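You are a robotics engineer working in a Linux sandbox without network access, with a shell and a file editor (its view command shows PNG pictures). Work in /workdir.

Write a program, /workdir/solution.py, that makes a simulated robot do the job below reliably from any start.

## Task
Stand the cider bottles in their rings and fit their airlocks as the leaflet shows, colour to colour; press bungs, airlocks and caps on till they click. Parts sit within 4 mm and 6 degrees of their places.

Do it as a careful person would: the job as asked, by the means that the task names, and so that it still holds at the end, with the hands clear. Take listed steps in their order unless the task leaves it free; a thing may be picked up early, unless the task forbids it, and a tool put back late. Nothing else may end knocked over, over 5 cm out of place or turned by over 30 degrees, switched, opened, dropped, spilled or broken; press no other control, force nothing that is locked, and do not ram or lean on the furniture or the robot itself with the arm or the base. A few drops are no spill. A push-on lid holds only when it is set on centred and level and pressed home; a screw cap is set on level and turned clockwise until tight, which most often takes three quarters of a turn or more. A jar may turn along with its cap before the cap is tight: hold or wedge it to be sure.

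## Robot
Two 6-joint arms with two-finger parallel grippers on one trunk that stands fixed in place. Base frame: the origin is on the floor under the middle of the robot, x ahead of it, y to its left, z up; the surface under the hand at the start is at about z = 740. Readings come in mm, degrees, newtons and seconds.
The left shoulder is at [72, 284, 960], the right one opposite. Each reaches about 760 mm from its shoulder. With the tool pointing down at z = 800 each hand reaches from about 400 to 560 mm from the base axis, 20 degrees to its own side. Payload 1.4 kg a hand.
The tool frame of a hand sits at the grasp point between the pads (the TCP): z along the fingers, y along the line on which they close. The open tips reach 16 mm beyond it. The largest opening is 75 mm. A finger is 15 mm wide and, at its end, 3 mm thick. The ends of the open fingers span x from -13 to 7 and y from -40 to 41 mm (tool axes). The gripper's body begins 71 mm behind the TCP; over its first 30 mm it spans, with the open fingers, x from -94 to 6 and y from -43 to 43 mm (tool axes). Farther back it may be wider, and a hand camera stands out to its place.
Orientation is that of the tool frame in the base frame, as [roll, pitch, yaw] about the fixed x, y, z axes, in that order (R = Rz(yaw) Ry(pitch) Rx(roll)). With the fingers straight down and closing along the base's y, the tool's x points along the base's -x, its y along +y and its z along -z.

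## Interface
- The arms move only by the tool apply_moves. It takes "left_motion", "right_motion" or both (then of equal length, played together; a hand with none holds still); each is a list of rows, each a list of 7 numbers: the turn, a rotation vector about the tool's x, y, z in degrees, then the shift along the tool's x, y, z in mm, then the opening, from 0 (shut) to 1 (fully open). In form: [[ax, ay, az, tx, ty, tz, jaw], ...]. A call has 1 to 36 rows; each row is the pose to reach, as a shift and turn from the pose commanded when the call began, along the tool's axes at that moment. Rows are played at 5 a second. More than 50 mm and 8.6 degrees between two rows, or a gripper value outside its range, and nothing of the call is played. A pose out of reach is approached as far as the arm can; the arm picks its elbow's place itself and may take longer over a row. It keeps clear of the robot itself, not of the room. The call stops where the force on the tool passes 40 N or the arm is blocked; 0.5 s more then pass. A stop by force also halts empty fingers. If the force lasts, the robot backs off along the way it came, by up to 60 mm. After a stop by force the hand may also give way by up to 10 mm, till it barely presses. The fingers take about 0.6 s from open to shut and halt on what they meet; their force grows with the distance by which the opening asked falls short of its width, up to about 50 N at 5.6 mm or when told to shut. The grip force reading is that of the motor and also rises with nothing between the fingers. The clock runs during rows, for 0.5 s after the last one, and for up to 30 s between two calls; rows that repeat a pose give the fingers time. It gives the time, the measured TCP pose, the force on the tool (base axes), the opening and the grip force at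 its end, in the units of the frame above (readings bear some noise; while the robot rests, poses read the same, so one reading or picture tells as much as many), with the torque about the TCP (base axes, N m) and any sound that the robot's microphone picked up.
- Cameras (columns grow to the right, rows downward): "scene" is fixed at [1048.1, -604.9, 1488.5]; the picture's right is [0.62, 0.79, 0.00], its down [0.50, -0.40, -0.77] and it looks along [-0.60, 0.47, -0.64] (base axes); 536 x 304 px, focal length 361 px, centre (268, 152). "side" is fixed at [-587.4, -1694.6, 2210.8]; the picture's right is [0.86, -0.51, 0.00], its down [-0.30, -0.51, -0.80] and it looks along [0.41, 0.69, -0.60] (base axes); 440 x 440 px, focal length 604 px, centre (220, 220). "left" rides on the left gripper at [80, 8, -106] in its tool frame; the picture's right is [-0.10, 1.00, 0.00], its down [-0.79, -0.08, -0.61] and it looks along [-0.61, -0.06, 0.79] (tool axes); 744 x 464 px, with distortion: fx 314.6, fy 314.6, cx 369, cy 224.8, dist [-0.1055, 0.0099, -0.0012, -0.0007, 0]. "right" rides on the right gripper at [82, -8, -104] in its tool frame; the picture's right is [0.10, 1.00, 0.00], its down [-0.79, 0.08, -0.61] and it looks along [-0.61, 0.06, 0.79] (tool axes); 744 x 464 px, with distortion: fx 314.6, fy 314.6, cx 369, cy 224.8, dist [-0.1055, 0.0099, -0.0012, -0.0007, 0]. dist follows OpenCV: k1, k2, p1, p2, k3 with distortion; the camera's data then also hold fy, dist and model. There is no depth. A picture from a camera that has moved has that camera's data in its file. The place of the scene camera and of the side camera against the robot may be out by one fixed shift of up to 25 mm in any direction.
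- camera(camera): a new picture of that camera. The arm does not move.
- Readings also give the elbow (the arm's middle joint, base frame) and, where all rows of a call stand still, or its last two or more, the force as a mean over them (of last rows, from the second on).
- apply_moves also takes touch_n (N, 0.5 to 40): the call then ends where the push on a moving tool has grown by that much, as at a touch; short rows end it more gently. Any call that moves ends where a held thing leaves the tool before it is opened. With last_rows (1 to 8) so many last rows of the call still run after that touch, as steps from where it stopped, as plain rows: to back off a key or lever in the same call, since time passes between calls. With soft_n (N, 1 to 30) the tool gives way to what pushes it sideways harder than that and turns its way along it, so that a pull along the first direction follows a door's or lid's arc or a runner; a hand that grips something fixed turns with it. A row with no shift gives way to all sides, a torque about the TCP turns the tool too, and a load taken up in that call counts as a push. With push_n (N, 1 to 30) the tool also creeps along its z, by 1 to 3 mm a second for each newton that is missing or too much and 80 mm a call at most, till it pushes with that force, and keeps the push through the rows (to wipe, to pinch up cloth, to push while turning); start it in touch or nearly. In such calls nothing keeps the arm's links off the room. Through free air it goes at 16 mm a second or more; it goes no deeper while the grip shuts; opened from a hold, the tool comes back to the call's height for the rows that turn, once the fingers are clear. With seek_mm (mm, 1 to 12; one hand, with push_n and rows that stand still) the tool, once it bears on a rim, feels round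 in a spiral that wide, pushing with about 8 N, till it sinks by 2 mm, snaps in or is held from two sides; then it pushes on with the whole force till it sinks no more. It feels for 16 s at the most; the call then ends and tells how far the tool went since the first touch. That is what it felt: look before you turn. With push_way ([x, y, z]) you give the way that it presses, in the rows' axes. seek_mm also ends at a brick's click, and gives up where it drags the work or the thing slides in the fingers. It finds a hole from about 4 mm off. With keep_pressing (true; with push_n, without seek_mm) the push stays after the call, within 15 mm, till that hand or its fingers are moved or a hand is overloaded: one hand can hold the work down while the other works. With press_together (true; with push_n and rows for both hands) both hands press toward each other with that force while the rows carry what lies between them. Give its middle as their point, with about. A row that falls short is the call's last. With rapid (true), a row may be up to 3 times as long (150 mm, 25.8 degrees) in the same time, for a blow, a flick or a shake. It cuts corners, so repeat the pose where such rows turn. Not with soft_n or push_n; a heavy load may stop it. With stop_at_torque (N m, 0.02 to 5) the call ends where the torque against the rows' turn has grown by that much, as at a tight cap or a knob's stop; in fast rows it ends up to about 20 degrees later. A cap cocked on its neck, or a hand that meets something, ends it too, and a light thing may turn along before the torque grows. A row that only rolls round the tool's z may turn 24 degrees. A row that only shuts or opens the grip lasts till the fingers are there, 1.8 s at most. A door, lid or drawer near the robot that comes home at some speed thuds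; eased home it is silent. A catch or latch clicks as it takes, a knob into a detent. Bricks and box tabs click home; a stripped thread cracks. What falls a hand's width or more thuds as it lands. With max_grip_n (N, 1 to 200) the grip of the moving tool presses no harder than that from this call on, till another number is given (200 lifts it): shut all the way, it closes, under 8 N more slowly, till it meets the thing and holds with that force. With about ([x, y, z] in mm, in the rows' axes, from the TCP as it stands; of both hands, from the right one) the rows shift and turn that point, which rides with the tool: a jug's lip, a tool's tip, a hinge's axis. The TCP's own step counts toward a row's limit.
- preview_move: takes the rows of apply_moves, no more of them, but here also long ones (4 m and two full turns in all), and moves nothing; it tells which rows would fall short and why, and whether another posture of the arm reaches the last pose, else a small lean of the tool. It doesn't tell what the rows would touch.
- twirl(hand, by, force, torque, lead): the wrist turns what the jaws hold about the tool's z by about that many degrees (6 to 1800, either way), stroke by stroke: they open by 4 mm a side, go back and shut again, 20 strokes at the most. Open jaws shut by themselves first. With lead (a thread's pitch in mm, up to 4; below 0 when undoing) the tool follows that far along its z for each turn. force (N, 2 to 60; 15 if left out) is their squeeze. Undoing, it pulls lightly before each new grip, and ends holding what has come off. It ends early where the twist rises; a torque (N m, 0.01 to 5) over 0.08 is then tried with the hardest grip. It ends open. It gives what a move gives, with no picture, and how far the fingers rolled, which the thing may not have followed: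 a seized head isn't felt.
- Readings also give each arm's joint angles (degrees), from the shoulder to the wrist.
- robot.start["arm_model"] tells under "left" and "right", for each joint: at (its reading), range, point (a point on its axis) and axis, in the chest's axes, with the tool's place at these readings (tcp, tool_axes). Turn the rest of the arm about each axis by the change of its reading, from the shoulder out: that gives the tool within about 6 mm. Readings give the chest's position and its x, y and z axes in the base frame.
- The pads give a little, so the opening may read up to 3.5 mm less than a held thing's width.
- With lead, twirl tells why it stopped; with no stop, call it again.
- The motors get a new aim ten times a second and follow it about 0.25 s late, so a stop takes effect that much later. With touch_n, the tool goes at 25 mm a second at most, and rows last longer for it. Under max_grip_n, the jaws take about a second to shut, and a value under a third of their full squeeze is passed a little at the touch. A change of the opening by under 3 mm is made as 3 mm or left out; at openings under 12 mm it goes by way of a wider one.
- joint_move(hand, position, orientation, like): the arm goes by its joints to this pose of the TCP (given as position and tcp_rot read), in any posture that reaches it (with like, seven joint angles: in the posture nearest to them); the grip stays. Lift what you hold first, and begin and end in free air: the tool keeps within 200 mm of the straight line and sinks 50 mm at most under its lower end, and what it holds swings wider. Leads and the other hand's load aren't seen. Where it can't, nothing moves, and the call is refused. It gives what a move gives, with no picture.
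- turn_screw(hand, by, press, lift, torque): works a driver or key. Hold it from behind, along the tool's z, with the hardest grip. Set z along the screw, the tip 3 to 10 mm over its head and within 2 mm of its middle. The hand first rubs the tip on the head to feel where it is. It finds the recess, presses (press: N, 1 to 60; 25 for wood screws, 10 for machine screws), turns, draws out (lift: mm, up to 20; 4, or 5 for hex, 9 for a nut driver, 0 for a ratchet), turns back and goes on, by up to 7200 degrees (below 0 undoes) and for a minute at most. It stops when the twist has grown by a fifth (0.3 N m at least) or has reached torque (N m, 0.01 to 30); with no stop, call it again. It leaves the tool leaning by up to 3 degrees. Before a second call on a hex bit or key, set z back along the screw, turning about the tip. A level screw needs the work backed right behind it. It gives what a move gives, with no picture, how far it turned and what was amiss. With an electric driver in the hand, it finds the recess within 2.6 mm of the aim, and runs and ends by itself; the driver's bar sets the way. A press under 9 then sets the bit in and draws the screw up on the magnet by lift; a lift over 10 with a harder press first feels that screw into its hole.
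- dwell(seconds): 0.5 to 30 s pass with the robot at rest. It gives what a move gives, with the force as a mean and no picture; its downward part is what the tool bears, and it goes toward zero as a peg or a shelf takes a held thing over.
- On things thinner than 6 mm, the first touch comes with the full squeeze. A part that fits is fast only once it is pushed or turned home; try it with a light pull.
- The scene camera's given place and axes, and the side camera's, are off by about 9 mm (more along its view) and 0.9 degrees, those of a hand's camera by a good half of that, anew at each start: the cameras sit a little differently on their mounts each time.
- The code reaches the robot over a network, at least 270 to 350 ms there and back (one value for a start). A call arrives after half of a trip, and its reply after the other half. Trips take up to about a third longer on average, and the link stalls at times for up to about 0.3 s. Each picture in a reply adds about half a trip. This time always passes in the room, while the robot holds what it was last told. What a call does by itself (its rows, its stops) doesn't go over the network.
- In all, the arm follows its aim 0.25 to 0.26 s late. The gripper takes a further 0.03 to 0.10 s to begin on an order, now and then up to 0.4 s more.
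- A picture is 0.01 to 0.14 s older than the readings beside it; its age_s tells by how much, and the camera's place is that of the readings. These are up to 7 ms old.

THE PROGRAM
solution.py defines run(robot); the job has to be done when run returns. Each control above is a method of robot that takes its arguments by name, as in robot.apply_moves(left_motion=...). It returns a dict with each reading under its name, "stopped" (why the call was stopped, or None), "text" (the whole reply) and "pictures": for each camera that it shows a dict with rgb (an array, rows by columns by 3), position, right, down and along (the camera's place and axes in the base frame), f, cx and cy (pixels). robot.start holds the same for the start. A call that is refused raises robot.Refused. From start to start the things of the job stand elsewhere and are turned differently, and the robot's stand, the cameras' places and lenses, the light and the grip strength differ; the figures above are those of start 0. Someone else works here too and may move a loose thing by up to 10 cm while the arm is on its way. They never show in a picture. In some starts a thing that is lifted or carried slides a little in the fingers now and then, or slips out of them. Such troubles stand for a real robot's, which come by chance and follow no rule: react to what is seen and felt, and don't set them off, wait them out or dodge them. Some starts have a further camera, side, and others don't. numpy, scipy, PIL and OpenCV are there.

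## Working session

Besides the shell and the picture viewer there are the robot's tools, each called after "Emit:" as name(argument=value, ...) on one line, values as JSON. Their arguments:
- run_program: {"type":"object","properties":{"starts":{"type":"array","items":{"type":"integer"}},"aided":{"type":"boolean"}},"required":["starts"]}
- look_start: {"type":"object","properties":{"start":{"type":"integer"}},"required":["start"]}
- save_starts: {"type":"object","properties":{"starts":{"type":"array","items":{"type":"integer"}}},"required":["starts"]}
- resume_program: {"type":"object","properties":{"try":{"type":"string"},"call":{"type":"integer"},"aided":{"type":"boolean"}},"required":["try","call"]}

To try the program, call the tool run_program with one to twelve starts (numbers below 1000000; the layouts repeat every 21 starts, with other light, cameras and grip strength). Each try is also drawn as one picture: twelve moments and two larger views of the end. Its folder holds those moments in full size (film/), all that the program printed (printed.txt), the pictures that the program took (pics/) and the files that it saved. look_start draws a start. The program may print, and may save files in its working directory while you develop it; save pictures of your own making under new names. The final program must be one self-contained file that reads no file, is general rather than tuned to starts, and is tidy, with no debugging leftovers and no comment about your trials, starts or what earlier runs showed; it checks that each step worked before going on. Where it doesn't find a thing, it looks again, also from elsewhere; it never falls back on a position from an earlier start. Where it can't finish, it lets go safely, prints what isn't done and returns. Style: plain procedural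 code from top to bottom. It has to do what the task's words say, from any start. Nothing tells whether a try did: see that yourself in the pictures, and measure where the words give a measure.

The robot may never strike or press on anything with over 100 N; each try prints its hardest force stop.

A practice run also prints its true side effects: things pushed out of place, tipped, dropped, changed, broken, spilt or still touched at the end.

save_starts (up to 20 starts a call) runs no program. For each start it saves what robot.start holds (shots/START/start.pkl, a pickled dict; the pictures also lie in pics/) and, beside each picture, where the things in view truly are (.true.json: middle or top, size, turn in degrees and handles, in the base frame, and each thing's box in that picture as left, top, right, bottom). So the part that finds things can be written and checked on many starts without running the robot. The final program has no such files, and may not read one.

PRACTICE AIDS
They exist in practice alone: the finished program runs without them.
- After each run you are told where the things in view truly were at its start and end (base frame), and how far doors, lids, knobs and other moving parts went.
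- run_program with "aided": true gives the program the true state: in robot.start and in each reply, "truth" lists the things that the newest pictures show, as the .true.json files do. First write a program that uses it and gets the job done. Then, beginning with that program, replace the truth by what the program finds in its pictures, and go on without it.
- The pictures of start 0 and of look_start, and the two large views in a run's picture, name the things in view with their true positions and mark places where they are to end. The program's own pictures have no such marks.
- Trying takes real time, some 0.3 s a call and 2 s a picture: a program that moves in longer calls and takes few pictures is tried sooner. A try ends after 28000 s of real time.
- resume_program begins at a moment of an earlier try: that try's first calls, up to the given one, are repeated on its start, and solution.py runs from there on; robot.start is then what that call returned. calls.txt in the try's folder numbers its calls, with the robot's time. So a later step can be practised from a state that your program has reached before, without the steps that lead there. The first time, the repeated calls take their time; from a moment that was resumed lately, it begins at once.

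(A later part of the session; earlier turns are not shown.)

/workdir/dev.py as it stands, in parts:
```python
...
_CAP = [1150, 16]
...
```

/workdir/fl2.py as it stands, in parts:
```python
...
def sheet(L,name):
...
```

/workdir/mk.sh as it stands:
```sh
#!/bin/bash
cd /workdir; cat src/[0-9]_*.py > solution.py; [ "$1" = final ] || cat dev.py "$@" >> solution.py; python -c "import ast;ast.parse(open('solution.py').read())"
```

Emit:
run_program(starts=[824195,660753,377674,582215,568440,287440,245987,884304,484318,860891,772377])

```text
start 824195: the program ran to its end; ended at 1390 s after 717 calls; force stops 0; side effects: none; picture: runs/069_start824195/film.png
truly, at the start (base frame, mm): red trial bottle middle [348.0, 626.0, 812.0], turned 42.0 degrees; airlock float middle [365.0, -272.0, 762.0], turned -139.0 degrees; green trial bottle middle [353.0, 196.0, 812.0], turned 69.0 degrees; airlock float middle [689.0, 47.0, 762.0], turned -157.0 degrees; blue trial bottle middle [405.0, 333.0, 812.0], turned -5.0 degrees; airlock float middle [488.0, -81.0, 762.0], turned 90.0 degrees; red bung middle [570.0, -301.0, 753.0], turned 9.0 degrees; red airlock middle [659.0, 167.0, 757.0], turned 130.0 degrees; red airlock cap middle [385.0, -124.0, 747.0], turned -171.0 degrees; green bung middle [670.0, -42.0, 753.0], turned 92.0 degrees; green airlock middle [685.0, -281.0, 757.0], turned -129.0 degrees; green airlock cap middle [413.0, -38.0, 747.0], turned 127.0 degrees; blue bung middle [703.0, -166.0, 753.0], turned -35.0 degrees; blue airlock middle [504.0, -159.0, 757.0], turned -33.0 degrees; blue airlock cap middle [637.0, -328.0, 747.0], turned 175.0 degrees; airlock rack middle [580.0, -92.0, 755.0], turned -104.0 degrees
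truly, at the end (base frame, mm): red trial bottle middle [501.0, 301.0, 832.0], turned 23.0 degrees; airlock float middle [498.0, 102.0, 959.0], turned -100.0 degrees; green trial bottle middle [500.0, 201.0, 832.0], turned 77.0 degrees; airlock float middle [501.0, 301.0, 959.0], turned -115.0 degrees; blue trial bottle middle [499.0, 100.0, 832.0], turned -35.0 degrees; airlock float middle [499.0, 201.0, 959.0], turned 119.0 degrees; red bung middle [501.0, 301.0, 906.0], turned 96.0 degrees; red airlock middle [501.0, 301.0, 944.0], turned 41.0 degrees; red airlock cap middle [501.0, 301.0, 983.0], turned -118.0 degrees; green bung middle [500.0, 201.0, 906.0], turned 98.0 degrees; green airlock middle [500.0, 201.0, 944.0], turned 160.0 degrees; green airlock cap middle [500.0, 201.0, 983.0], turned 158.0 degrees; blue bung middle [499.0, 100.0, 906.0], turned -5.0 degrees; blue airlock middle [499.0, 100.0, 944.0], turned 142.0 degrees; blue airlock cap middle [499.0, 100.0, 983.0], turned -141.0 degrees
red airlock: it has moved
red airlock: it has moved
white float: it lies badly in the fingers
All three bottles are fitted.

start 660753: the program ran to its end; ended at 1245 s after 610 calls; force stops 0; side effects: none; picture: runs/069_start660753/film.png
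truly, at the start (base frame, mm): red trial bottle middle [308.0, 357.0, 812.0], turned 43.0 degrees; airlock float middle [593.0, 228.0, 762.0], turned -39.0 degrees; green trial bottle middle [421.0, 272.0, 812.0], turned -125.0 degrees; airlock float middle [595.0, -16.0, 762.0], turned 85.0 degrees; blue trial bottle middle [365.0, 156.0, 812.0], turned -176.0 degrees; airlock float middle [710.0, -34.0, 762.0], turned 113.0 degrees; red bung middle [542.0, -431.0, 753.0], turned -129.0 degrees; red airlock middle [469.0, -431.0, 757.0], turned -168.0 degrees; red airlock cap middle [434.0, -288.0, 747.0], turned 81.0 degrees; green bung middle [683.0, -269.0, 753.0], turned -126.0 degrees; green airlock middle [552.0, -303.0, 757.0], turned 151.0 degrees; green airlock cap middle [359.0, 38.0, 747.0], turned -154.0 degrees; blue bung middle [678.0, 39.0, 753.0], turned 162.0 degrees; blue airlock middle [426.0, -196.0, 757.0], turned -142.0 degrees; blue airlock cap middle [282.0, -67.0, 747.0], turned -26.0 degrees; airlock rack middle [610.0, -200.0, 755.0], turned -90.0 degrees
truly, at the end (base frame, mm): red trial bottle middle [501.0, 199.0, 832.0], turned -3.0 degrees; airlock float middle [499.0, 1.0, 959.0], turned -36.0 degrees; green trial bottle middle [499.0, 101.0, 832.0], turned -145.0 degrees; airlock float middle [499.0, 101.0, 959.0], turned 59.0 degrees; blue trial bottle middle [500.0, -1.0, 832.0], turned 162.0 degrees; airlock float middle [501.0, 198.0, 959.0], turned -162.0 degrees; red bung middle [501.0, 199.0, 906.0], turned -40.0 degrees; red airlock middle [501.0, 199.0, 944.0], turned -127.0 degrees; red airlock cap middle [501.0, 199.0, 983.0], turned 126.0 degrees; green bung middle [499.0, 101.0, 906.0], turned -84.0 degrees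; green airlock middle [499.0, 101.0, 944.0], turned 142.0 degrees; green airlock cap middle [499.0, 101.0, 983.0], turned -137.0 degrees; blue bung middle [500.0, -1.0, 906.0], turned 142.0 degrees; blue airlock middle [500.0, -1.0, 944.0], turned -140.0 degrees; blue airlock cap middle [500.0, 0.0, 983.0], turned 9.0 degrees
red airlock: it has moved
All three bottles are fitted.

start 377674: the program ran to its end; ended at 1083 s after 594 calls; force stops 0; side effects: none; picture: runs/069_start377674/film.png
truly, at the start (base frame, mm): red trial bottle middle [333.0, 676.0, 812.0], turned -108.0 degrees; airlock float middle [332.0, 320.0, 762.0], turned 8.0 degrees; green trial bottle middle [521.0, 682.0, 812.0], turned 90.0 degrees; airlock float middle [273.0, 175.0, 762.0], turned -177.0 degrees; blue trial bottle middle [623.0, 442.0, 812.0], turned 102.0 degrees; airlock float middle [583.0, 215.0, 762.0], turned -74.0 degrees; red bung middle [652.0, -16.0, 753.0], turned 48.0 degrees; red airlock middle [629.0, 103.0, 757.0], turned -27.0 degrees; red airlock cap middle [356.0, 122.0, 747.0], turned 38.0 degrees; green bung middle [629.0, 162.0, 753.0], turned -30.0 degrees; green airlock middle [557.0, 361.0, 757.0], turned -39.0 degrees; green airlock cap middle [249.0, -48.0, 747.0], turned 126.0 degrees; blue bung middle [366.0, -181.0, 753.0], turned -82.0 degrees; blue airlock middle [526.0, 173.0, 757.0], turned -76.0 degrees; blue airlock cap middle [474.0, -177.0, 747.0], turned 94.0 degrees; airlock rack middle [560.0, 50.0, 755.0], turned -90.0 degrees
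truly, at the end (base frame, mm): red trial bottle middle [450.0, 449.0, 832.0], turned -141.0 degrees; airlock float middle [449.0, 350.0, 959.0], turned 13.0 degrees; green trial bottle middle [451.0, 349.0, 832.0], turned 57.0 degrees; airlock float middle [448.0, 251.0, 959.0], turned -123.0 degrees; blue trial bottle middle [449.0, 250.0, 832.0], turned 81.0 degrees; airlock float middle [449.0, 447.0, 959.0], turned -73.0 degrees; red bung middle [450.0, 449.0, 906.0], turned 109.0 degrees; red airlock middle [450.0, 449.0, 944.0], turned -65.0 degrees; red airlock cap middle [450.0, 449.0, 983.0], turned 91.0 degrees; green bung middle [451.0, 349.0, 906.0], turned 37.0 degrees; green airlock middle [451.0, 349.0, 944.0], turned 44.0 degrees; green airlock cap middle [451.0, 349.0, 983.0], turned -164.0 degrees; blue bung middle [449.0, 250.0, 906.0], turned -30.0 degrees; blue airlock middle [449.0, 250.0, 944.0], turned -88.0 degrees; blue airlock cap middle [449.0, 250.0, 983.0], turned 137.0 degrees
All three bottles are fitted.

start 582215: the program ran to its end; ended at 1150 s after 593 calls; force stops 0; side effects: none; picture: runs/069_start582215/film.png
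truly, at the start (base frame, mm): red trial bottle middle [500.0, 321.0, 812.0], turned 119.0 degrees; airlock float middle [456.0, -482.0, 762.0], turned 139.0 degrees; green trial bottle middle [604.0, 411.0, 812.0], turned -73.0 degrees; airlock float middle [342.0, -225.0, 762.0], turned 5.0 degrees; blue trial bottle middle [681.0, 137.0, 812.0], turned -54.0 degrees; airlock float middle [320.0, -400.0, 762.0], turned -173.0 degrees; red bung middle [754.0, -285.0, 753.0], turned 109.0 degrees; red airlock middle [483.0, -361.0, 757.0], turned -176.0 degrees; red airlock cap middle [451.0, -229.0, 747.0], turned -177.0 degrees; green bung middle [566.0, -329.0, 753.0], turned 58.0 degrees; green airlock middle [619.0, -227.0, 757.0], turned -5.0 degrees; green airlock cap middle [509.0, -557.0, 747.0], turned -62.0 degrees; blue bung middle [539.0, -268.0, 753.0], turned -8.0 degrees; blue airlock middle [367.0, -424.0, 757.0], turned -100.0 degrees; blue airlock cap middle [676.0, -194.0, 747.0], turned 58.0 degrees; airlock rack middle [660.0, -350.0, 755.0], turned -90.0 degrees
truly, at the end (base frame, mm): red trial bottle middle [549.0, 50.0, 832.0], turned 91.0 degrees; airlock float middle [552.0, 51.0, 959.0], turned -175.0 degrees; green trial bottle middle [550.0, -53.0, 832.0], turned -120.0 degrees; airlock float middle [550.0, -51.0, 959.0], turned 10.0 degrees; blue trial bottle middle [549.0, -151.0, 832.0], turned -113.0 degrees; airlock float middle [549.0, -151.0, 959.0], turned -113.0 degrees; red bung middle [549.0, 50.0, 906.0], turned 139.0 degrees; red airlock middle [549.0, 50.0, 944.0], turned -136.0 degrees; red airlock cap middle [549.0, 50.0, 983.0], turned -148.0 degrees; green bung middle [550.0, -53.0, 906.0], turned 89.0 degrees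; green airlock middle [550.0, -53.0, 944.0], turned -136.0 degrees; green airlock cap middle [550.0, -53.0, 983.0], turned -5.0 degrees; blue bung middle [549.0, -151.0, 906.0], turned 4.0 degrees; blue airlock middle [549.0, -151.0, 944.0], turned -160.0 degrees; blue airlock cap middle [549.0, -151.0, 983.0], turned 54.0 degrees
All three bottles are fitted.

start 568440: the program ran to its end; ended at 1337 s after 684 calls; force stops 0; side effects: none; picture: runs/069_start568440/film.png
truly, at the start (base frame, mm): red trial bottle middle [574.0, 340.0, 812.0], turned 86.0 degrees; airlock float middle [717.0, -146.0, 762.0], turned 38.0 degrees; green trial bottle middle [366.0, 151.0, 812.0], turned -94.0 degrees; airlock float middle [294.0, -199.0, 762.0], turned -13.0 degrees; blue trial bottle middle [342.0, 282.0, 812.0], turned -137.0 degrees; airlock float middle [463.0, -109.0, 762.0], turned -97.0 degrees; red bung middle [544.0, -436.0, 753.0], turned -117.0 degrees; red airlock middle [570.0, -104.0, 757.0], turned -97.0 degrees; red airlock cap middle [445.0, -227.0, 747.0], turned 168.0 degrees; green bung middle [764.0, -349.0, 753.0], turned -106.0 degrees; green airlock middle [726.0, -391.0, 757.0], turned 14.0 degrees; green airlock cap middle [627.0, -37.0, 747.0], turned 1.0 degrees; blue bung middle [487.0, -367.0, 753.0], turned -8.0 degrees; blue airlock middle [621.0, 68.0, 757.0], turned 118.0 degrees; blue airlock cap middle [387.0, -125.0, 747.0], turned -24.0 degrees; airlock rack middle [589.0, -213.0, 755.0], turned -89.0 degrees
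truly, at the end (base frame, mm): red trial bottle middle [499.0, 199.0, 832.0], turned 68.0 degrees; airlock float middle [499.0, 201.0, 959.0], turned 140.0 degrees; green trial bottle middle [500.0, 100.0, 832.0], turned -92.0 degrees; airlock float middle [500.0, 2.0, 959.0], turned 30.0 degrees; blue trial bottle middle [499.0, 0.0, 832.0], turned -167.0 degrees; airlock float middle [500.0, 100.0, 959.0], turned -72.0 degrees; red bung middle [499.0, 199.0, 906.0], turned -33.0 degrees; red airlock middle [499.0, 199.0, 944.0], turned 176.0 degrees; red airlock cap middle [499.0, 199.0, 983.0], turned -150.0 degrees; green bung middle [500.0, 100.0, 906.0], turned -62.0 degrees; green airlock middle [500.0, 100.0, 944.0], turned 101.0 degrees; green airlock cap middle [500.0, 100.0, 983.0], turned 9.0 degrees; blue bung middle [499.0, 0.0, 906.0], turned 34.0 degrees; blue airlock middle [499.0, 0.0, 944.0], turned 134.0 degrees; blue airlock cap middle [499.0, 0.0, 983.0], turned -5.0 degrees
All three bottles are fitted.

start 287440: the program ran to its end; ended at 1361 s after 702 calls; force stops 0; side effects: none; picture: runs/069_start287440/film.png
truly, at the start (base frame, mm): red trial bottle middle [390.0, 376.0, 812.0], turned -118.0 degrees; airlock float middle [707.0, -4.0, 762.0], turned -167.0 degrees; green trial bottle middle [745.0, 402.0, 812.0], turned -91.0 degrees; airlock float middle [593.0, 29.0, 762.0], turned 72.0 degrees; blue trial bottle middle [653.0, 155.0, 812.0], turned -23.0 degrees; airlock float middle [541.0, -466.0, 762.0], turned 99.0 degrees; red bung middle [312.0, -196.0, 753.0], turned -140.0 degrees; red airlock middle [461.0, -353.0, 757.0], turned 8.0 degrees; red airlock cap middle [393.0, -135.0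, 747.0], turned 20.0 degrees; green bung middle [458.0, -161.0, 753.0], turned -125.0 degrees; green airlock middle [689.0, -276.0, 757.0], turned -145.0 degrees; green airlock cap middle [389.0, -361.0, 747.0], turned -111.0 degrees; blue bung middle [491.0, -293.0, 753.0], turned 2.0 degrees; blue airlock middle [703.0, -186.0, 757.0], turned 23.0 degrees; blue airlock cap middle [324.0, -2.0, 747.0], turned 42.0 degrees
truly, at the end (base frame, mm): red trial bottle middle [501.0, 199.0, 832.0], turned -145.0 degrees; airlock float middle [502.0, 198.0, 959.0], turned -120.0 degrees; green trial bottle middle [501.0, 99.0, 832.0], turned -124.0 degrees; airlock float middle [501.0, 99.0, 959.0], turned 42.0 degrees; blue trial bottle middle [500.0, 1.0, 832.0], turned -43.0 degrees; airlock float middle [500.0, 2.0, 959.0], turned 152.0 degrees; red bung middle [501.0, 199.0, 906.0], turned -90.0 degrees; red airlock middle [501.0, 199.0, 944.0], turned 39.0 degrees; red airlock cap middle [501.0, 199.0, 983.0], turned 60.0 degrees; green bung middle [501.0, 99.0, 906.0], turned -70.0 degrees; green airlock middle [501.0, 99.0, 944.0], turned 127.0 degrees; green airlock cap middle [501.0, 99.0, 983.0], turned -57.0 degrees; blue bung middle [500.0, 1.0, 906.0], turned 36.0 degrees; blue airlock middle [500.0, 1.0, 944.0], turned -121.0 degrees; blue airlock cap middle [500.0, 1.0, 983.0], turned 29.0 degrees
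green airlock: it has moved
All three bottles are fitted.

start 245987: the program ran to its end; ended at 1224 s after 631 calls; force stops 0; side effects: none; picture: runs/069_start245987/film.png
truly, at the start (base frame, mm): red trial bottle middle [368.0, 550.0, 812.0], turned 108.0 degrees; airlock float middle [358.0, 218.0, 762.0], turned 39.0 degrees; green trial bottle middle [354.0, 387.0, 812.0], turned -4.0 degrees; airlock float middle [605.0, 234.0, 762.0], turned 9.0 degrees; blue trial bottle middle [604.0, 587.0, 812.0], turned -83.0 degrees; airlock float middle [438.0, -203.0, 762.0], turned -47.0 degrees; red bung middle [683.0, -26.0, 753.0], turned 3.0 degrees; red airlock middle [684.0, 112.0, 757.0], turned -55.0 degrees; red airlock cap middle [298.0, 132.0, 747.0], turned -91.0 degrees; green bung middle [529.0, -97.0, 753.0], turned -172.0 degrees; green airlock middle [473.0, 3.0, 757.0], turned 82.0 degrees; green airlock cap middle [387.0, 12.0, 747.0], turned 8.0 degrees; blue bung middle [445.0, -88.0, 753.0], turned -100.0 degrees; blue airlock middle [298.0, 134.0, 771.0], turned -143.0 degrees; blue airlock cap middle [681.0, 290.0, 747.0], turned -100.0 degrees
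truly, at the end (base frame, mm): red trial bottle middle [500.0, 399.0, 832.0], turned 85.0 degrees; airlock float middle [499.0, 199.0, 959.0], turned 32.0 degrees; green trial bottle middle [499.0, 299.0, 832.0], turned -18.0 degrees; airlock float middle [499.0, 400.0, 959.0], turned -31.0 degrees; blue trial bottle middle [499.0, 200.0, 832.0], turned -120.0 degrees; airlock float middle [499.0, 301.0, 959.0], turned 7.0 degrees; red bung middle [500.0, 399.0, 906.0], turned 36.0 degrees; red airlock middle [500.0, 399.0, 944.0], turned 159.0 degrees; red airlock cap middle [500.0, 399.0, 983.0], turned -31.0 degrees; green bung middle [499.0, 299.0, 906.0], turned -131.0 degrees; green airlock middle [499.0, 299.0, 944.0], turned -162.0 degrees; green airlock cap middle [499.0, 299.0, 983.0], turned 50.0 degrees; blue bung middle [499.0, 200.0, 906.0], turned -79.0 degrees; blue airlock middle [499.0, 200.0, 944.0], turned 157.0 degrees; blue airlock cap middle [499.0, 200.0, 983.0], turned -134.0 degrees
blue cap: it has moved
All three bottles are fitted.

start 884304: the program ran to its end; ended at 1169 s after 625 calls; force stops 0; side effects: none; picture: runs/069_start884304/film.png
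truly, at the start (base frame, mm): red trial bottle middle [386.0, 257.0, 812.0], turned -85.0 degrees; airlock float middle [710.0, -216.0, 762.0], turned -72.0 degrees; green trial bottle middle [644.0, -39.0, 812.0], turned -142.0 degrees; airlock float middle [437.0, -245.0, 762.0], turned -77.0 degrees; blue trial bottle middle [624.0, 81.0, 812.0], turned -90.0 degrees; airlock float middle [697.0, -117.0, 762.0], turned -122.0 degrees; red bung middle [720.0, -417.0, 753.0], turned -53.0 degrees; red airlock middle [590.0, -154.0, 757.0], turned -4.0 degrees; red airlock cap middle [329.0, -166.0, 747.0], turned -23.0 degrees; green bung middle [652.0, -175.0, 753.0], turned -172.0 degrees; green airlock middle [536.0, -448.0, 757.0], turned 6.0 degrees; green airlock cap middle [492.0, -462.0, 747.0], turned -111.0 degrees; blue bung middle [418.0, -416.0, 753.0], turned -42.0 degrees; blue airlock middle [415.0, -548.0, 757.0], turned 32.0 degrees; blue airlock cap middle [379.0, -92.0, 747.0], turned -53.0 degrees; airlock rack middle [610.0, -350.0, 755.0], turned -90.0 degrees
truly, at the end (base frame, mm): red trial bottle middle [500.0, 49.0, 832.0], turned -107.0 degrees; airlock float middle [498.0, -51.0, 959.0], turned -49.0 degrees; green trial bottle middle [499.0, -50.0, 832.0], turned -136.0 degrees; airlock float middle [498.0, -149.0, 959.0], turned -66.0 degrees; blue trial bottle middle [499.0, -149.0, 832.0], turned -105.0 degrees; airlock float middle [501.0, 50.0, 959.0], turned -128.0 degrees; red bung middle [500.0, 49.0, 906.0], turned 1.0 degrees; red airlock middle [500.0, 49.0, 944.0], turned -125.0 degrees; red airlock cap middle [500.0, 49.0, 983.0], turned 7.0 degrees; green bung middle [499.0, -50.0, 906.0], turned -168.0 degrees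; green airlock middle [499.0, -50.0, 944.0], turned -95.0 degrees; green airlock cap middle [499.0, -50.0, 983.0], turned -60.0 degrees; blue bung middle [499.0, -149.0, 906.0], turned -3.0 degrees; blue airlock middle [499.0, -149.0, 944.0], turned -150.0 degrees; blue airlock cap middle [499.0, -149.0, 983.0], turned -67.0 degrees
white float: it is not where it was
All three bottles are fitted.

start 484318: the program ran to its end; ended at 1334 s after 722 calls; force stops 0; side effects: none; picture: runs/069_start484318/film.png
truly, at the start (base frame, mm): red trial bottle middle [442.0, 427.0, 812.0], turned 153.0 degrees; airlock float middle [692.0, -71.0, 762.0], turned 22.0 degrees; green trial bottle middle [447.0, 700.0, 812.0], turned -86.0 degrees; airlock float middle [597.0, -316.0, 762.0], turned -48.0 degrees; blue trial bottle middle [588.0, 497.0, 812.0], turned 20.0 degrees; airlock float middle [394.0, -209.0, 762.0], turned 3.0 degrees; red bung middle [550.0, -241.0, 753.0], turned 40.0 degrees; red airlock middle [374.0, 156.0, 757.0], turned -14.0 degrees; red airlock cap middle [355.0, 200.0, 747.0], turned -41.0 degrees; green bung middle [495.0, -140.0, 753.0], turned 67.0 degrees; green airlock middle [645.0, 349.0, 757.0], turned -103.0 degrees; green airlock cap middle [649.0, 93.0, 747.0], turned -45.0 degrees; blue bung middle [321.0, -114.0, 753.0], turned 159.0 degrees; blue airlock middle [660.0, 163.0, 757.0], turned -173.0 degrees; blue airlock cap middle [617.0, 250.0, 747.0], turned 74.0 degrees
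truly, at the end (base frame, mm): red trial bottle middle [499.0, 299.0, 832.0], turned 135.0 degrees; airlock float middle [498.0, 300.0, 959.0], turned 98.0 degrees; green trial bottle middle [499.0, 200.0, 832.0], turned -142.0 degrees; airlock float middle [497.0, 201.0, 959.0], turned 26.0 degrees; blue trial bottle middle [500.0, 100.0, 832.0], turned -25.0 degrees; airlock float middle [500.0, 99.0, 959.0], turned 5.0 degrees; red bung middle [499.0, 299.0, 906.0], turned 88.0 degrees; red airlock middle [499.0, 299.0, 944.0], turned -168.0 degrees; red airlock cap middle [499.0, 299.0, 983.0], turned -23.0 degrees; green bung middle [499.0, 200.0, 906.0], turned 82.0 degrees; green airlock middle [499.0, 200.0, 944.0], turned -82.0 degrees; green airlock cap middle [499.0, 200.0, 983.0], turned -28.0 degrees; blue bung middle [500.0, 100.0, 906.0], turned 171.0 degrees; blue airlock middle [500.0, 100.0, 944.0], turned 141.0 degrees; blue airlock cap middle [500.0, 100.0, 983.0], turned 56.0 degrees
red bung: it has moved
All three bottles are fitted.

start 860891: the program ran to its end; ended at 1430 s after 726 calls; force stops 0; side effects: none; picture: runs/069_start860891/film.png
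truly, at the start (base frame, mm): red trial bottle middle [336.0, 601.0, 812.0], turned -147.0 degrees; airlock float middle [589.0, 341.0, 762.0], turned -104.0 degrees; green trial bottle middle [341.0, 416.0, 812.0], turned 172.0 degrees; airlock float middle [657.0, 234.0, 762.0], turned 175.0 degrees; blue trial bottle middle [533.0, 605.0, 812.0], turned 163.0 degrees; airlock float middle [611.0, 180.0, 762.0], turned 178.0 degrees; red bung middle [371.0, -103.0, 753.0], turned -57.0 degrees; red airlock middle [652.0, -193.0, 757.0], turned -106.0 degrees; red airlock cap middle [553.0, -139.0, 747.0], turned -11.0 degrees; green bung middle [704.0, 79.0, 753.0], turned 66.0 degrees; green airlock middle [390.0, 129.0, 757.0], turned 32.0 degrees; green airlock cap middle [275.0, 57.0, 747.0], turned 32.0 degrees; blue bung middle [471.0, -232.0, 753.0], turned 153.0 degrees; blue airlock middle [470.0, -45.0, 757.0], turned 46.0 degrees; blue airlock cap middle [676.0, 171.0, 747.0], turned 6.0 degrees; airlock rack middle [610.0, 0.0, 755.0], turned -90.0 degrees
truly, at the end (base frame, mm): red trial bottle middle [501.0, 399.0, 832.0], turned 179.0 degrees; airlock float middle [499.0, 301.0, 959.0], turned -108.0 degrees; green trial bottle middle [501.0, 299.0, 832.0], turned 149.0 degrees; airlock float middle [501.0, 399.0, 959.0], turned -178.0 degrees; blue trial bottle middle [499.0, 199.0, 832.0], turned 117.0 degrees; airlock float middle [500.0, 200.0, 959.0], turned 99.0 degrees; red bung middle [501.0, 399.0, 906.0], turned 8.0 degrees; red airlock middle [501.0, 399.0, 944.0], turned -135.0 degrees; red airlock cap middle [501.0, 399.0, 983.0], turned 34.0 degrees; green bung middle [501.0, 299.0, 906.0], turned -112.0 degrees; green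 airlock middle [501.0, 299.0, 944.0], turned 179.0 degrees; green airlock cap middle [501.0, 299.0, 983.0], turned 92.0 degrees; blue bung middle [499.0, 199.0, 906.0], turned 151.0 degrees; blue airlock middle [499.0, 199.0, 944.0], turned 114.0 degrees; blue airlock cap middle [499.0, 199.0, 983.0], turned -25.0 degrees
green bung: it is not where it was
green bung: no hand can get at it
green bung: no hand can get at it
green bung: no hand can get at it
green bung: no hand can get at it
green bung: no hand can get at it
green bung: it did not come along
green bung: it has moved
white float: it lies badly in the fingers
All three bottles are fitted.

start 772377: the program ran to its end; ended at 1392 s after 715 calls; force stops 0; side effects: none; picture: runs/069_start772377/film.png
truly, at the start (base frame, mm): red trial bottle middle [401.0, 384.0, 812.0], turned 25.0 degrees; airlock float middle [664.0, -67.0, 762.0], turned -143.0 degrees; green trial bottle middle [539.0, 309.0, 812.0], turned 108.0 degrees; airlock float middle [518.0, -112.0, 762.0], turned -142.0 degrees; blue trial bottle middle [390.0, 160.0, 812.0], turned -61.0 degrees; airlock float middle [276.0, -287.0, 762.0], turned -173.0 degrees; red bung middle [569.0, -361.0, 753.0], turned 17.0 degrees; red airlock middle [515.0, -422.0, 757.0], turned -15.0 degrees; red airlock cap middle [748.0, -91.0, 747.0], turned -9.0 degrees; green bung middle [464.0, -206.0, 753.0], turned 49.0 degrees; green airlock middle [587.0, 106.0, 757.0], turned -54.0 degrees; green airlock cap middle [589.0, -9.0, 747.0], turned 171.0 degrees; blue bung middle [630.0, -332.0, 753.0], turned 129.0 degrees; blue airlock middle [428.0, -434.0, 757.0], turned -48.0 degrees; blue airlock cap middle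 [378.0, -227.0, 747.0], turned -43.0 degrees; airlock rack middle [610.0, -200.0, 755.0], turned -90.0 degrees
truly, at the end (base frame, mm): red trial bottle middle [501.0, 198.0, 832.0], turned 1.0 degrees; airlock float middle [499.0, 97.0, 959.0], turned -97.0 degrees; green trial bottle middle [499.0, 100.0, 832.0], turned 83.0 degrees; airlock float middle [502.0, 198.0, 959.0], turned -119.0 degrees; blue trial bottle middle [500.0, -1.0, 832.0], turned -81.0 degrees; airlock float middle [499.0, 0.0, 959.0], turned -142.0 degrees; red bung middle [501.0, 198.0, 906.0], turned 91.0 degrees; red airlock middle [501.0, 198.0, 944.0], turned 155.0 degrees; red airlock cap middle [501.0, 198.0, 983.0], turned 80.0 degrees; green bung middle [499.0, 100.0, 906.0], turned 77.0 degrees; green airlock middle [499.0, 100.0, 944.0], turned 164.0 degrees; green airlock cap middle [499.0, 100.0, 983.0], turned -115.0 degrees; blue bung middle [500.0, -1.0, 906.0], turned -143.0 degrees; blue airlock middle [500.0, -1.0, 944.0], turned -145.0 degrees; blue airlock cap middle [500.0, -1.0, 983.0], turned -23.0 degrees
white float: it slipped from the fingers
All three bottles are fitted.
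```

View /workdir/runs/069_start860891/film.png

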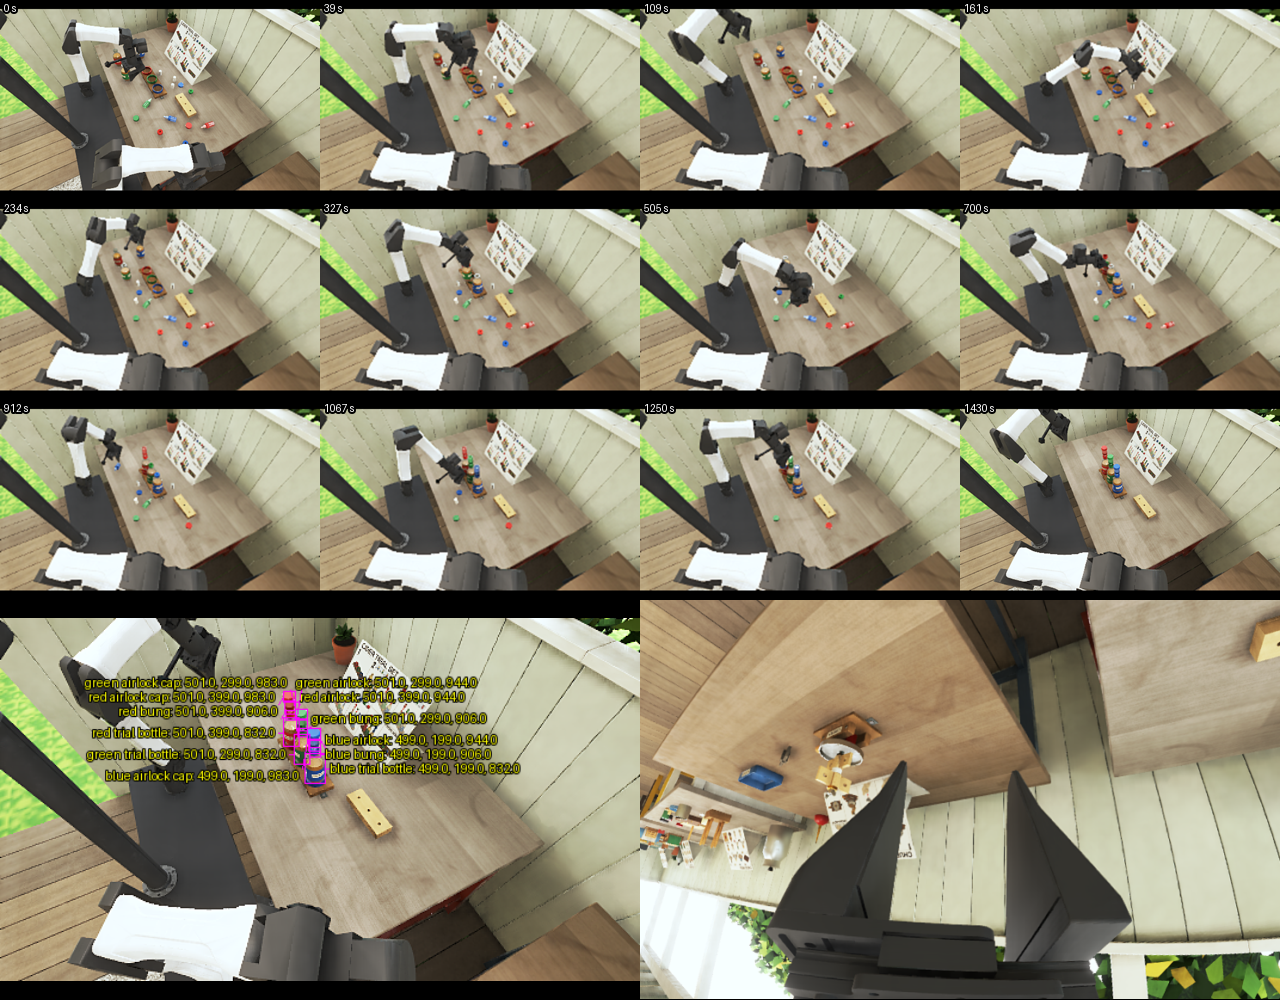

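```bash
cd /workdir && ls runs/069_start860891 | head; ls runs/069_start860891/pics | wc -l; sed -n 1,5p runs/069_start860891/calls.txt; cat runs/069_start860891/printed.txt; cat mock.py | head -90
```

```text
calls.txt
film
film.png
pics
printed.txt
solution.py
348
1 0.3 s camera
2 4.1 s apply_moves
3 4.4 s camera
4 7.9 s apply_moves
5 10.1 s apply_moves
green bung: it is not where it was
green bung: no hand can get at it
green bung: no hand can get at it
green bung: no hand can get at it
green bung: no hand can get at it
green bung: no hand can get at it
green bung: it did not come along
green bung: it has moved
white float: it lies badly in the fingers
All three bottles are fitted.
from off import *
import traceback, top, os
from scipy.spatial.transform import Rotation as Ro
class Refused(Exception): pass
def mock_run(i,verbose=False):
    global look,survey,search,play
    survey_world(i%21); rb=world.robot
    import synth
    arms,things,cov,leaf=synth.synth(i) if i>20 else pickle.load(open(f'/workdir/maps/{i}.pkl','rb'))
    seed=int(os.environ.get('PERT',0))
    if seed:
        rng=np.random.default_rng([seed,i]); arms=pickle.load(open(f'/workdir/maps/{rng.integers(21)}.pkl','rb'))[0]
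        for a in arms: a.errors[OFFSET]+=rng.normal(0,.5,6)*ERROR_SIGMA[OFFSET]*[0,0,0,1,1,1]
        for t in things:
            if t.pose: t.pose=(t.pose[0]+rng.normal(0,1,3)*[1.2,1.2,.3],turn(Z*rng.normal(0,1))@t.pose[1])
    stats=Record(calls=0,rows=0,pics=0,log=[],worst=99)
    def set_reply(arm,q):
        arm.reading=forward(arm,q)
    def m_play(arm,commands,**o):
        c=np.array(commands); over=max(norm(forward(arm,x)[0]-forward(arm,within_limits(x))[0]) for x in c)
        if over>4 and not stats.pressing: stats.log.append(f'LIMIT{over:.0f}')
        q=within_limits(c[-1]); arm.command=q; arm.parked=False; stats.calls+=1; stats.rows+=len(c)
        set_reply(arm,q+arm.burden*bearing(arm,q,forward(arm,q)[0]))
        arm.width=arm.jaw*75 if arm.jaw else stats.girth
    stats.pressing=False; stats.girth=34
    def m_look(arm,*w):
        stats.pics+=1
        for t in w: t.seen=True
    def m_survey():
        for a,b in zip(world.arms,arms): a.errors=b.errors
        for arm in world.arms: park(arm)
        for a,b in zip(world.things,things): a.pose=b.pose
        for k,c,p,R in true_things(util.truth(i%21)):
            if k in('cap','bottle') and the(k,c).pose is None: the(k,c).pose=(p,R)
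        world.leaflet=leaf; world.table=table_grid()
        if os.environ.get('FALL'):
            rng=np.random.default_rng([int(os.environ['FALL']),i])
            for kind in STEPS[1:]:
                t=[x for x in world.things if x.kind==kind and x.pose][rng.integers(3)]; lean=180 if kind=="cap" else rng.choice([180,180,*FALLEN[kind]])
                for _ in range(20):
                    pose=resting(kind,np.r_[middle_of(t)[:2],TABLE],rng.uniform(0,360),lean); B=balls_of(kind,pose)
                    if gaps(B[:,:3],B[:,3],scene(t)[1:]).min()>0: t.pose=pose; stats.log.append(f'({kind[:3]}-{t.colour[0]}{lean})'); break
    def m_push(arm,lever): stats.calls+=8; stats.rows+=24; world.clicked=True
    G=globals(); import off
    o_pick,o_put=ORIG['pick'],ORIG['put_down']
    def m_pick(t,g):
        stats.girth=g.girth; stats.log.append(f'{t.kind[:3]}-{t.colour[0]}:{g.arm.name[0]}{place_of(g.arm,compose(ground_frame(t.pose),g.tool))[4]:.0f}'); o_pick(t,g)
    def m_put(a,k=None):
        stats.log[-1]+='>'
        if len(stats.log)>3 and len(set(stats.log[-3:]))==1:
            pickle.dump((world.arms,world.things,world.cov,world.leaflet,world.table),open(f'/tmp/loop{i}.pkl','wb')); util.sheet([top.top_view()],f'view/loop{i}.png',1); raise KeyboardInterrupt
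        o_put(a,k)
    def m_path(arm,a,b,w,S,load=None,upright=False,**k):
        r=ORIG["find_path"](arm,a,b,w,S,load,upright,**k)
        if r is None and load is not None:
            stats.log.append(f'NOPATH{a.round()}{b.round()}{clearance(arm,*poses_at(arm,np.array([a,b])),w,S,load).round()}'); pickle.dump((arm,a,b,w,S,load,upright),open(f'/tmp/path{i}.pkl','wb')); raise KeyboardInterrupt
        return r
    off.find_path=m_path
    def m_tow(t,a,pose,pull): stats.log.append(f'TOW{t.kind}{place_of(a,pose)[3:].round()}{pull.round()}'); ORIG['tow'](t,a,pose,pull)
    off.tow=m_tow
    def m_forget(t): t.kept=t.pose; ORIG['forget'](t)
    def m_search(t): t.pose,t.lost=t.kept,False
    off.forget=m_forget; off.search=m_search
    def m_print(*a): stats.log.append('['+' '.join(map(str,a))+']')
    off.__dict__.update(play=m_play,shows_float=lambda *a:True,look=m_look,survey=m_survey,push_until_click=m_push,pick=m_pick,put_down=m_put,print=m_print)
    t0=time.time()
    try: off.run(rb)
    except KeyboardInterrupt: pass
    except Exception: traceback.print_exc()
    if 'All three' not in stats.log[-1]: pickle.dump({k:v for k,v in vars(world).items() if k!='robot'},open(f'/tmp/w_mock_{i}.pkl','wb'))
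    print(f'L{i}',' '.join(stats.log[:70]).replace('[All three bottles are fitted.]','OK'),f'| {stats.calls}c {stats.rows}r {stats.pics}p {time.time()-t0:.0f}s',flush=True)
ORIG=dict(forget=forget,tow=tow,find_path=find_path,pick=pick,put_down=put_down)
for i in map(int,sys.argv[1:]): mock_run(i)
```

```bash
cd /workdir && cat > stop_early.py <<'EOF'
_CAP[:] = [330, 12]
EOF
bash mk.sh stop_early.py
```

```text
(no output)
```

Emit:
run_program(starts=[860891], aided=true)

```text
start 860891: the program ran to its end; ended at 646 s after 330 calls; force stops 0; side effects: none; picture: runs/070_start860891/film.png
truly, at the start (base frame, mm): red trial bottle middle [336.0, 601.0, 812.0], turned -147.0 degrees; airlock float middle [589.0, 341.0, 762.0], turned -104.0 degrees; green trial bottle middle [341.0, 416.0, 812.0], turned 172.0 degrees; airlock float middle [657.0, 234.0, 762.0], turned 175.0 degrees; blue trial bottle middle [533.0, 605.0, 812.0], turned 163.0 degrees; airlock float middle [611.0, 180.0, 762.0], turned 178.0 degrees; red bung middle [371.0, -103.0, 753.0], turned -57.0 degrees; red airlock middle [652.0, -193.0, 757.0], turned -106.0 degrees; red airlock cap middle [553.0, -139.0, 747.0], turned -11.0 degrees; green bung middle [704.0, 79.0, 753.0], turned 66.0 degrees; green airlock middle [390.0, 129.0, 757.0], turned 32.0 degrees; green airlock cap middle [275.0, 57.0, 747.0], turned 32.0 degrees; blue bung middle [471.0, -232.0, 753.0], turned 153.0 degrees; blue airlock middle [470.0, -45.0, 757.0], turned 46.0 degrees; blue airlock cap middle [676.0, 171.0, 747.0], turned 6.0 degrees; airlock rack middle [610.0, 0.0, 755.0], turned -90.0 degrees
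truly, at the end (base frame, mm): red trial bottle middle [499.0, 398.0, 832.0], turned 179.0 degrees; airlock float middle [274.0, 507.0, 762.0], turned -44.0 degrees; green trial bottle middle [499.0, 299.0, 832.0], turned 149.0 degrees; airlock float middle [394.0, 318.0, 762.0], turned -175.0 degrees; blue trial bottle middle [499.0, 200.0, 832.0], turned 117.0 degrees; airlock float middle [611.0, 180.0, 762.0], turned 178.0 degrees; red bung middle [499.0, 398.0, 906.0], turned 8.0 degrees; red airlock middle [499.0, 398.0, 945.0], turned -140.0 degrees; red airlock cap middle [553.0, -139.0, 747.0], turned -11.0 degrees; green bung middle [499.0, 299.0, 906.0], turned 85.0 degrees; green airlock middle [390.0, 129.0, 757.0], turned 32.0 degrees; green airlock cap middle [275.0, 57.0, 747.0], turned 32.0 degrees; blue bung middle [499.0, 200.0, 906.0], turned 152.0 degrees; blue airlock middle [470.0, -45.0, 757.0], turned 46.0 degrees; blue airlock cap middle [372.0, 246.0, 747.0], turned -22.0 degrees; leaflet middle [836.0, 349.0, 873.0], turned -88.0 degrees
DEV CAP
calls 330 pics 82 t 646 cpu 77
```

```bash
cd /workdir && cp final_069.py solution.py; grep -n "bun-g\|PRINT\|tow" runs/070_start860891/trace.txt | cut -c1-200 | head -40; ls runs/069_start860891/pics | sed -n 60,140p | tr '\n' ' '
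```

```text
100:170  348.2 pick bun-g  ('l', [-19.0, 672.0, 766.0, -0.0, 50.0, 0.0], np.float64(34.0))
101:174  359.1    look bun-g[1.00 n73 s0.7] est[703.8  80.4 752.1] t0 err[-0.2  1.4 -0.9] t0
102:176  361.8    look bun-g[1.00 n79 s0.6] est[704.   80.2 752.1] t0 err[-0.   1.2 -0.9] t0
106:181  371.1    look bun-g[0.99 n82 s2.1] est[704.2  80.8 783.2] t0 err[ 0.2 -0.2 -0.8] t0
107:184  380.1    look bun-g[0.95 n78 s1.7] est[470.  300.3 932. ] t0 err[ 0.   1.3 -1. ] t1 | bot-g[0.95 n42 s1.4] est[498.3 300.4 833.3] t0 err[-0.7  1.4  1.3] t0
108:186  382.6    look bun-g[0.98 n84 s0.5] est[497.9 300.4 932.7] t0 err[ 0.9  0.4 -1.3] t1 | bot-g UNSEEN[none] est[498.3 300.4 833.3] t0 err[-0.7  1.4  1.3] t0
111:191  388.9    look bun-g[0.91 n63 s0.6] est[499.  300.7 906.6] t0 err[ 0.   1.7 -0.4] t0 | bot-g[0.93 n42 s1.3] est[498.1 300.5 833.6] t0 err[-0.9  1.5  1.6] t0
114:193  393.1 press bun-g left 
116:196  397.6    look bun-g[0.90 n65 s1.0] est[498.  300.9 906.8] t1 err[-1.   1.9 -0.2] t0 | bot-g[0.94 n50 s1.1] est[498.1 300.5 833.6] t0 err[-0.9  1.5  1.6] t0
085_left.png 093_left.json 093_left.png 096_left.json 096_left.png 101_left.json 101_left.png 105_left.json 105_left.png 113_left.json 113_left.png 115_left.json 115_left.png 122_left.json 122_left.png 126_left.json 126_left.png 128_left.json 128_left.png 134_left.json 134_left.png 139_left.json 139_left.png 143_left.json 143_left.png 145_left.json 145_left.png 151_left.json 151_left.png 154_left.json 154_left.png 157_left.json 157_left.png 163_left.json 163_left.png 167_left.json 167_left.png 171_left.json 171_left.png 173_left.json 173_left.png 177_left.json 177_left.png 181_left.json 181_left.png 183_left.json 183_left.png 189_left.json 189_left.png 193_left.json 193_left.png 198_left.json 198_left.png 200_left.json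 200_left.png 203_left.json 203_left.png 208_right.json 208_right.png 211_right.json 211_right.png 213_right.json 213_right.png 215_right.json 215_right.png 217_right.json 217_right.png 220_right.json 220_right.png 222_right.json 222_right.png 226_left.json 226_left.png 229_left.json 229_left.png 234_left.json 234_left.png 237_left.json 237_left.png 239_left.json 239_left.png 
```

```bash
cd /workdir && python - <<'EOF'
import cv2, util
d='runs/069_start860891/pics/'
names=['198_left','203_left','213_right','226_left','229_left','234_left','237_left','239_left']
util.sheet([cv2.imread(d+n+'.png')[...,::-1] for n in names],'view/a.png',2,names)
EOF
ls runs/069_start860891/pics | grep png | sed -n 68,90p | tr '\n' ' '; sed -n 195,262p runs/069_start860891/calls.txt | tr '\n' ';'
```

```text
234_left.png 237_left.png 239_left.png 246_left.png 251_left.png 266_left.png 268_left.png 273_left.png 278_left.png 280_left.png 285_left.png 288_left.png 292_left.png 297_left.png 313_right.png 315_right.png 319_left.png 325_left.png 327_left.png 332_left.png 336_left.png 338_left.png 342_left.png 195 433.1 s apply_moves;196 434.2 s apply_moves;197 437.0 s apply_moves;198 439.2 s apply_moves;199 439.6 s camera;200 445.2 s apply_moves;201 447.4 s apply_moves;202 447.8 s camera;203 450.5 s apply_moves;204 450.9 s camera;205 452.9 s apply_moves;206 453.9 s apply_moves;207 455.0 s apply_moves;208 456.2 s apply_moves;209 458.0 s apply_moves;210 458.4 s camera;211 460.4 s apply_moves;212 462.2 s apply_moves;213 464.4 s apply_moves;214 467.1 s apply_moves;215 467.4 s camera;216 469.4 s apply_moves;217 470.9 s apply_moves;218 472.1 s apply_moves;219 473.4 s apply_moves;220 474.6 s apply_moves;221 475.8 s apply_moves;222 477.0 s apply_moves;223 478.3 s apply_moves;224 479.5 s apply_moves;225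 481.9 s apply_moves;226 483.4 s apply_moves;227 486.4 s apply_moves;228 490.1 s apply_moves;229 490.4 s camera;230 492.8 s apply_moves;231 493.1 s camera;232 495.1 s apply_moves;233 496.1 s apply_moves;234 499.0 s apply_moves;235 501.2 s apply_moves;236 501.6 s camera;237 505.3 s apply_moves;238 509.6 s apply_moves;239 512.0 s apply_moves;240 512.3 s camera;241 514.4 s apply_moves;242 514.7 s camera;243 516.7 s apply_moves;244 517.8 s apply_moves;245 519.0 s apply_moves;246 520.8 s apply_moves;247 521.2 s camera;248 523.4 s apply_moves;249 524.6 s apply_moves;250 524.9 s camera;251 526.8 s apply_moves;252 528.0 s apply_moves;253 529.8 s apply_moves;254 530.2 s camera;255 532.2 s apply_moves;256 534.0 s apply_moves;257 535.8 s apply_moves;258 536.1 s camera;259 538.1 s apply_moves;260 539.2 s apply_moves;261 540.6 s apply_moves;262 541.8 s apply_moves;
```

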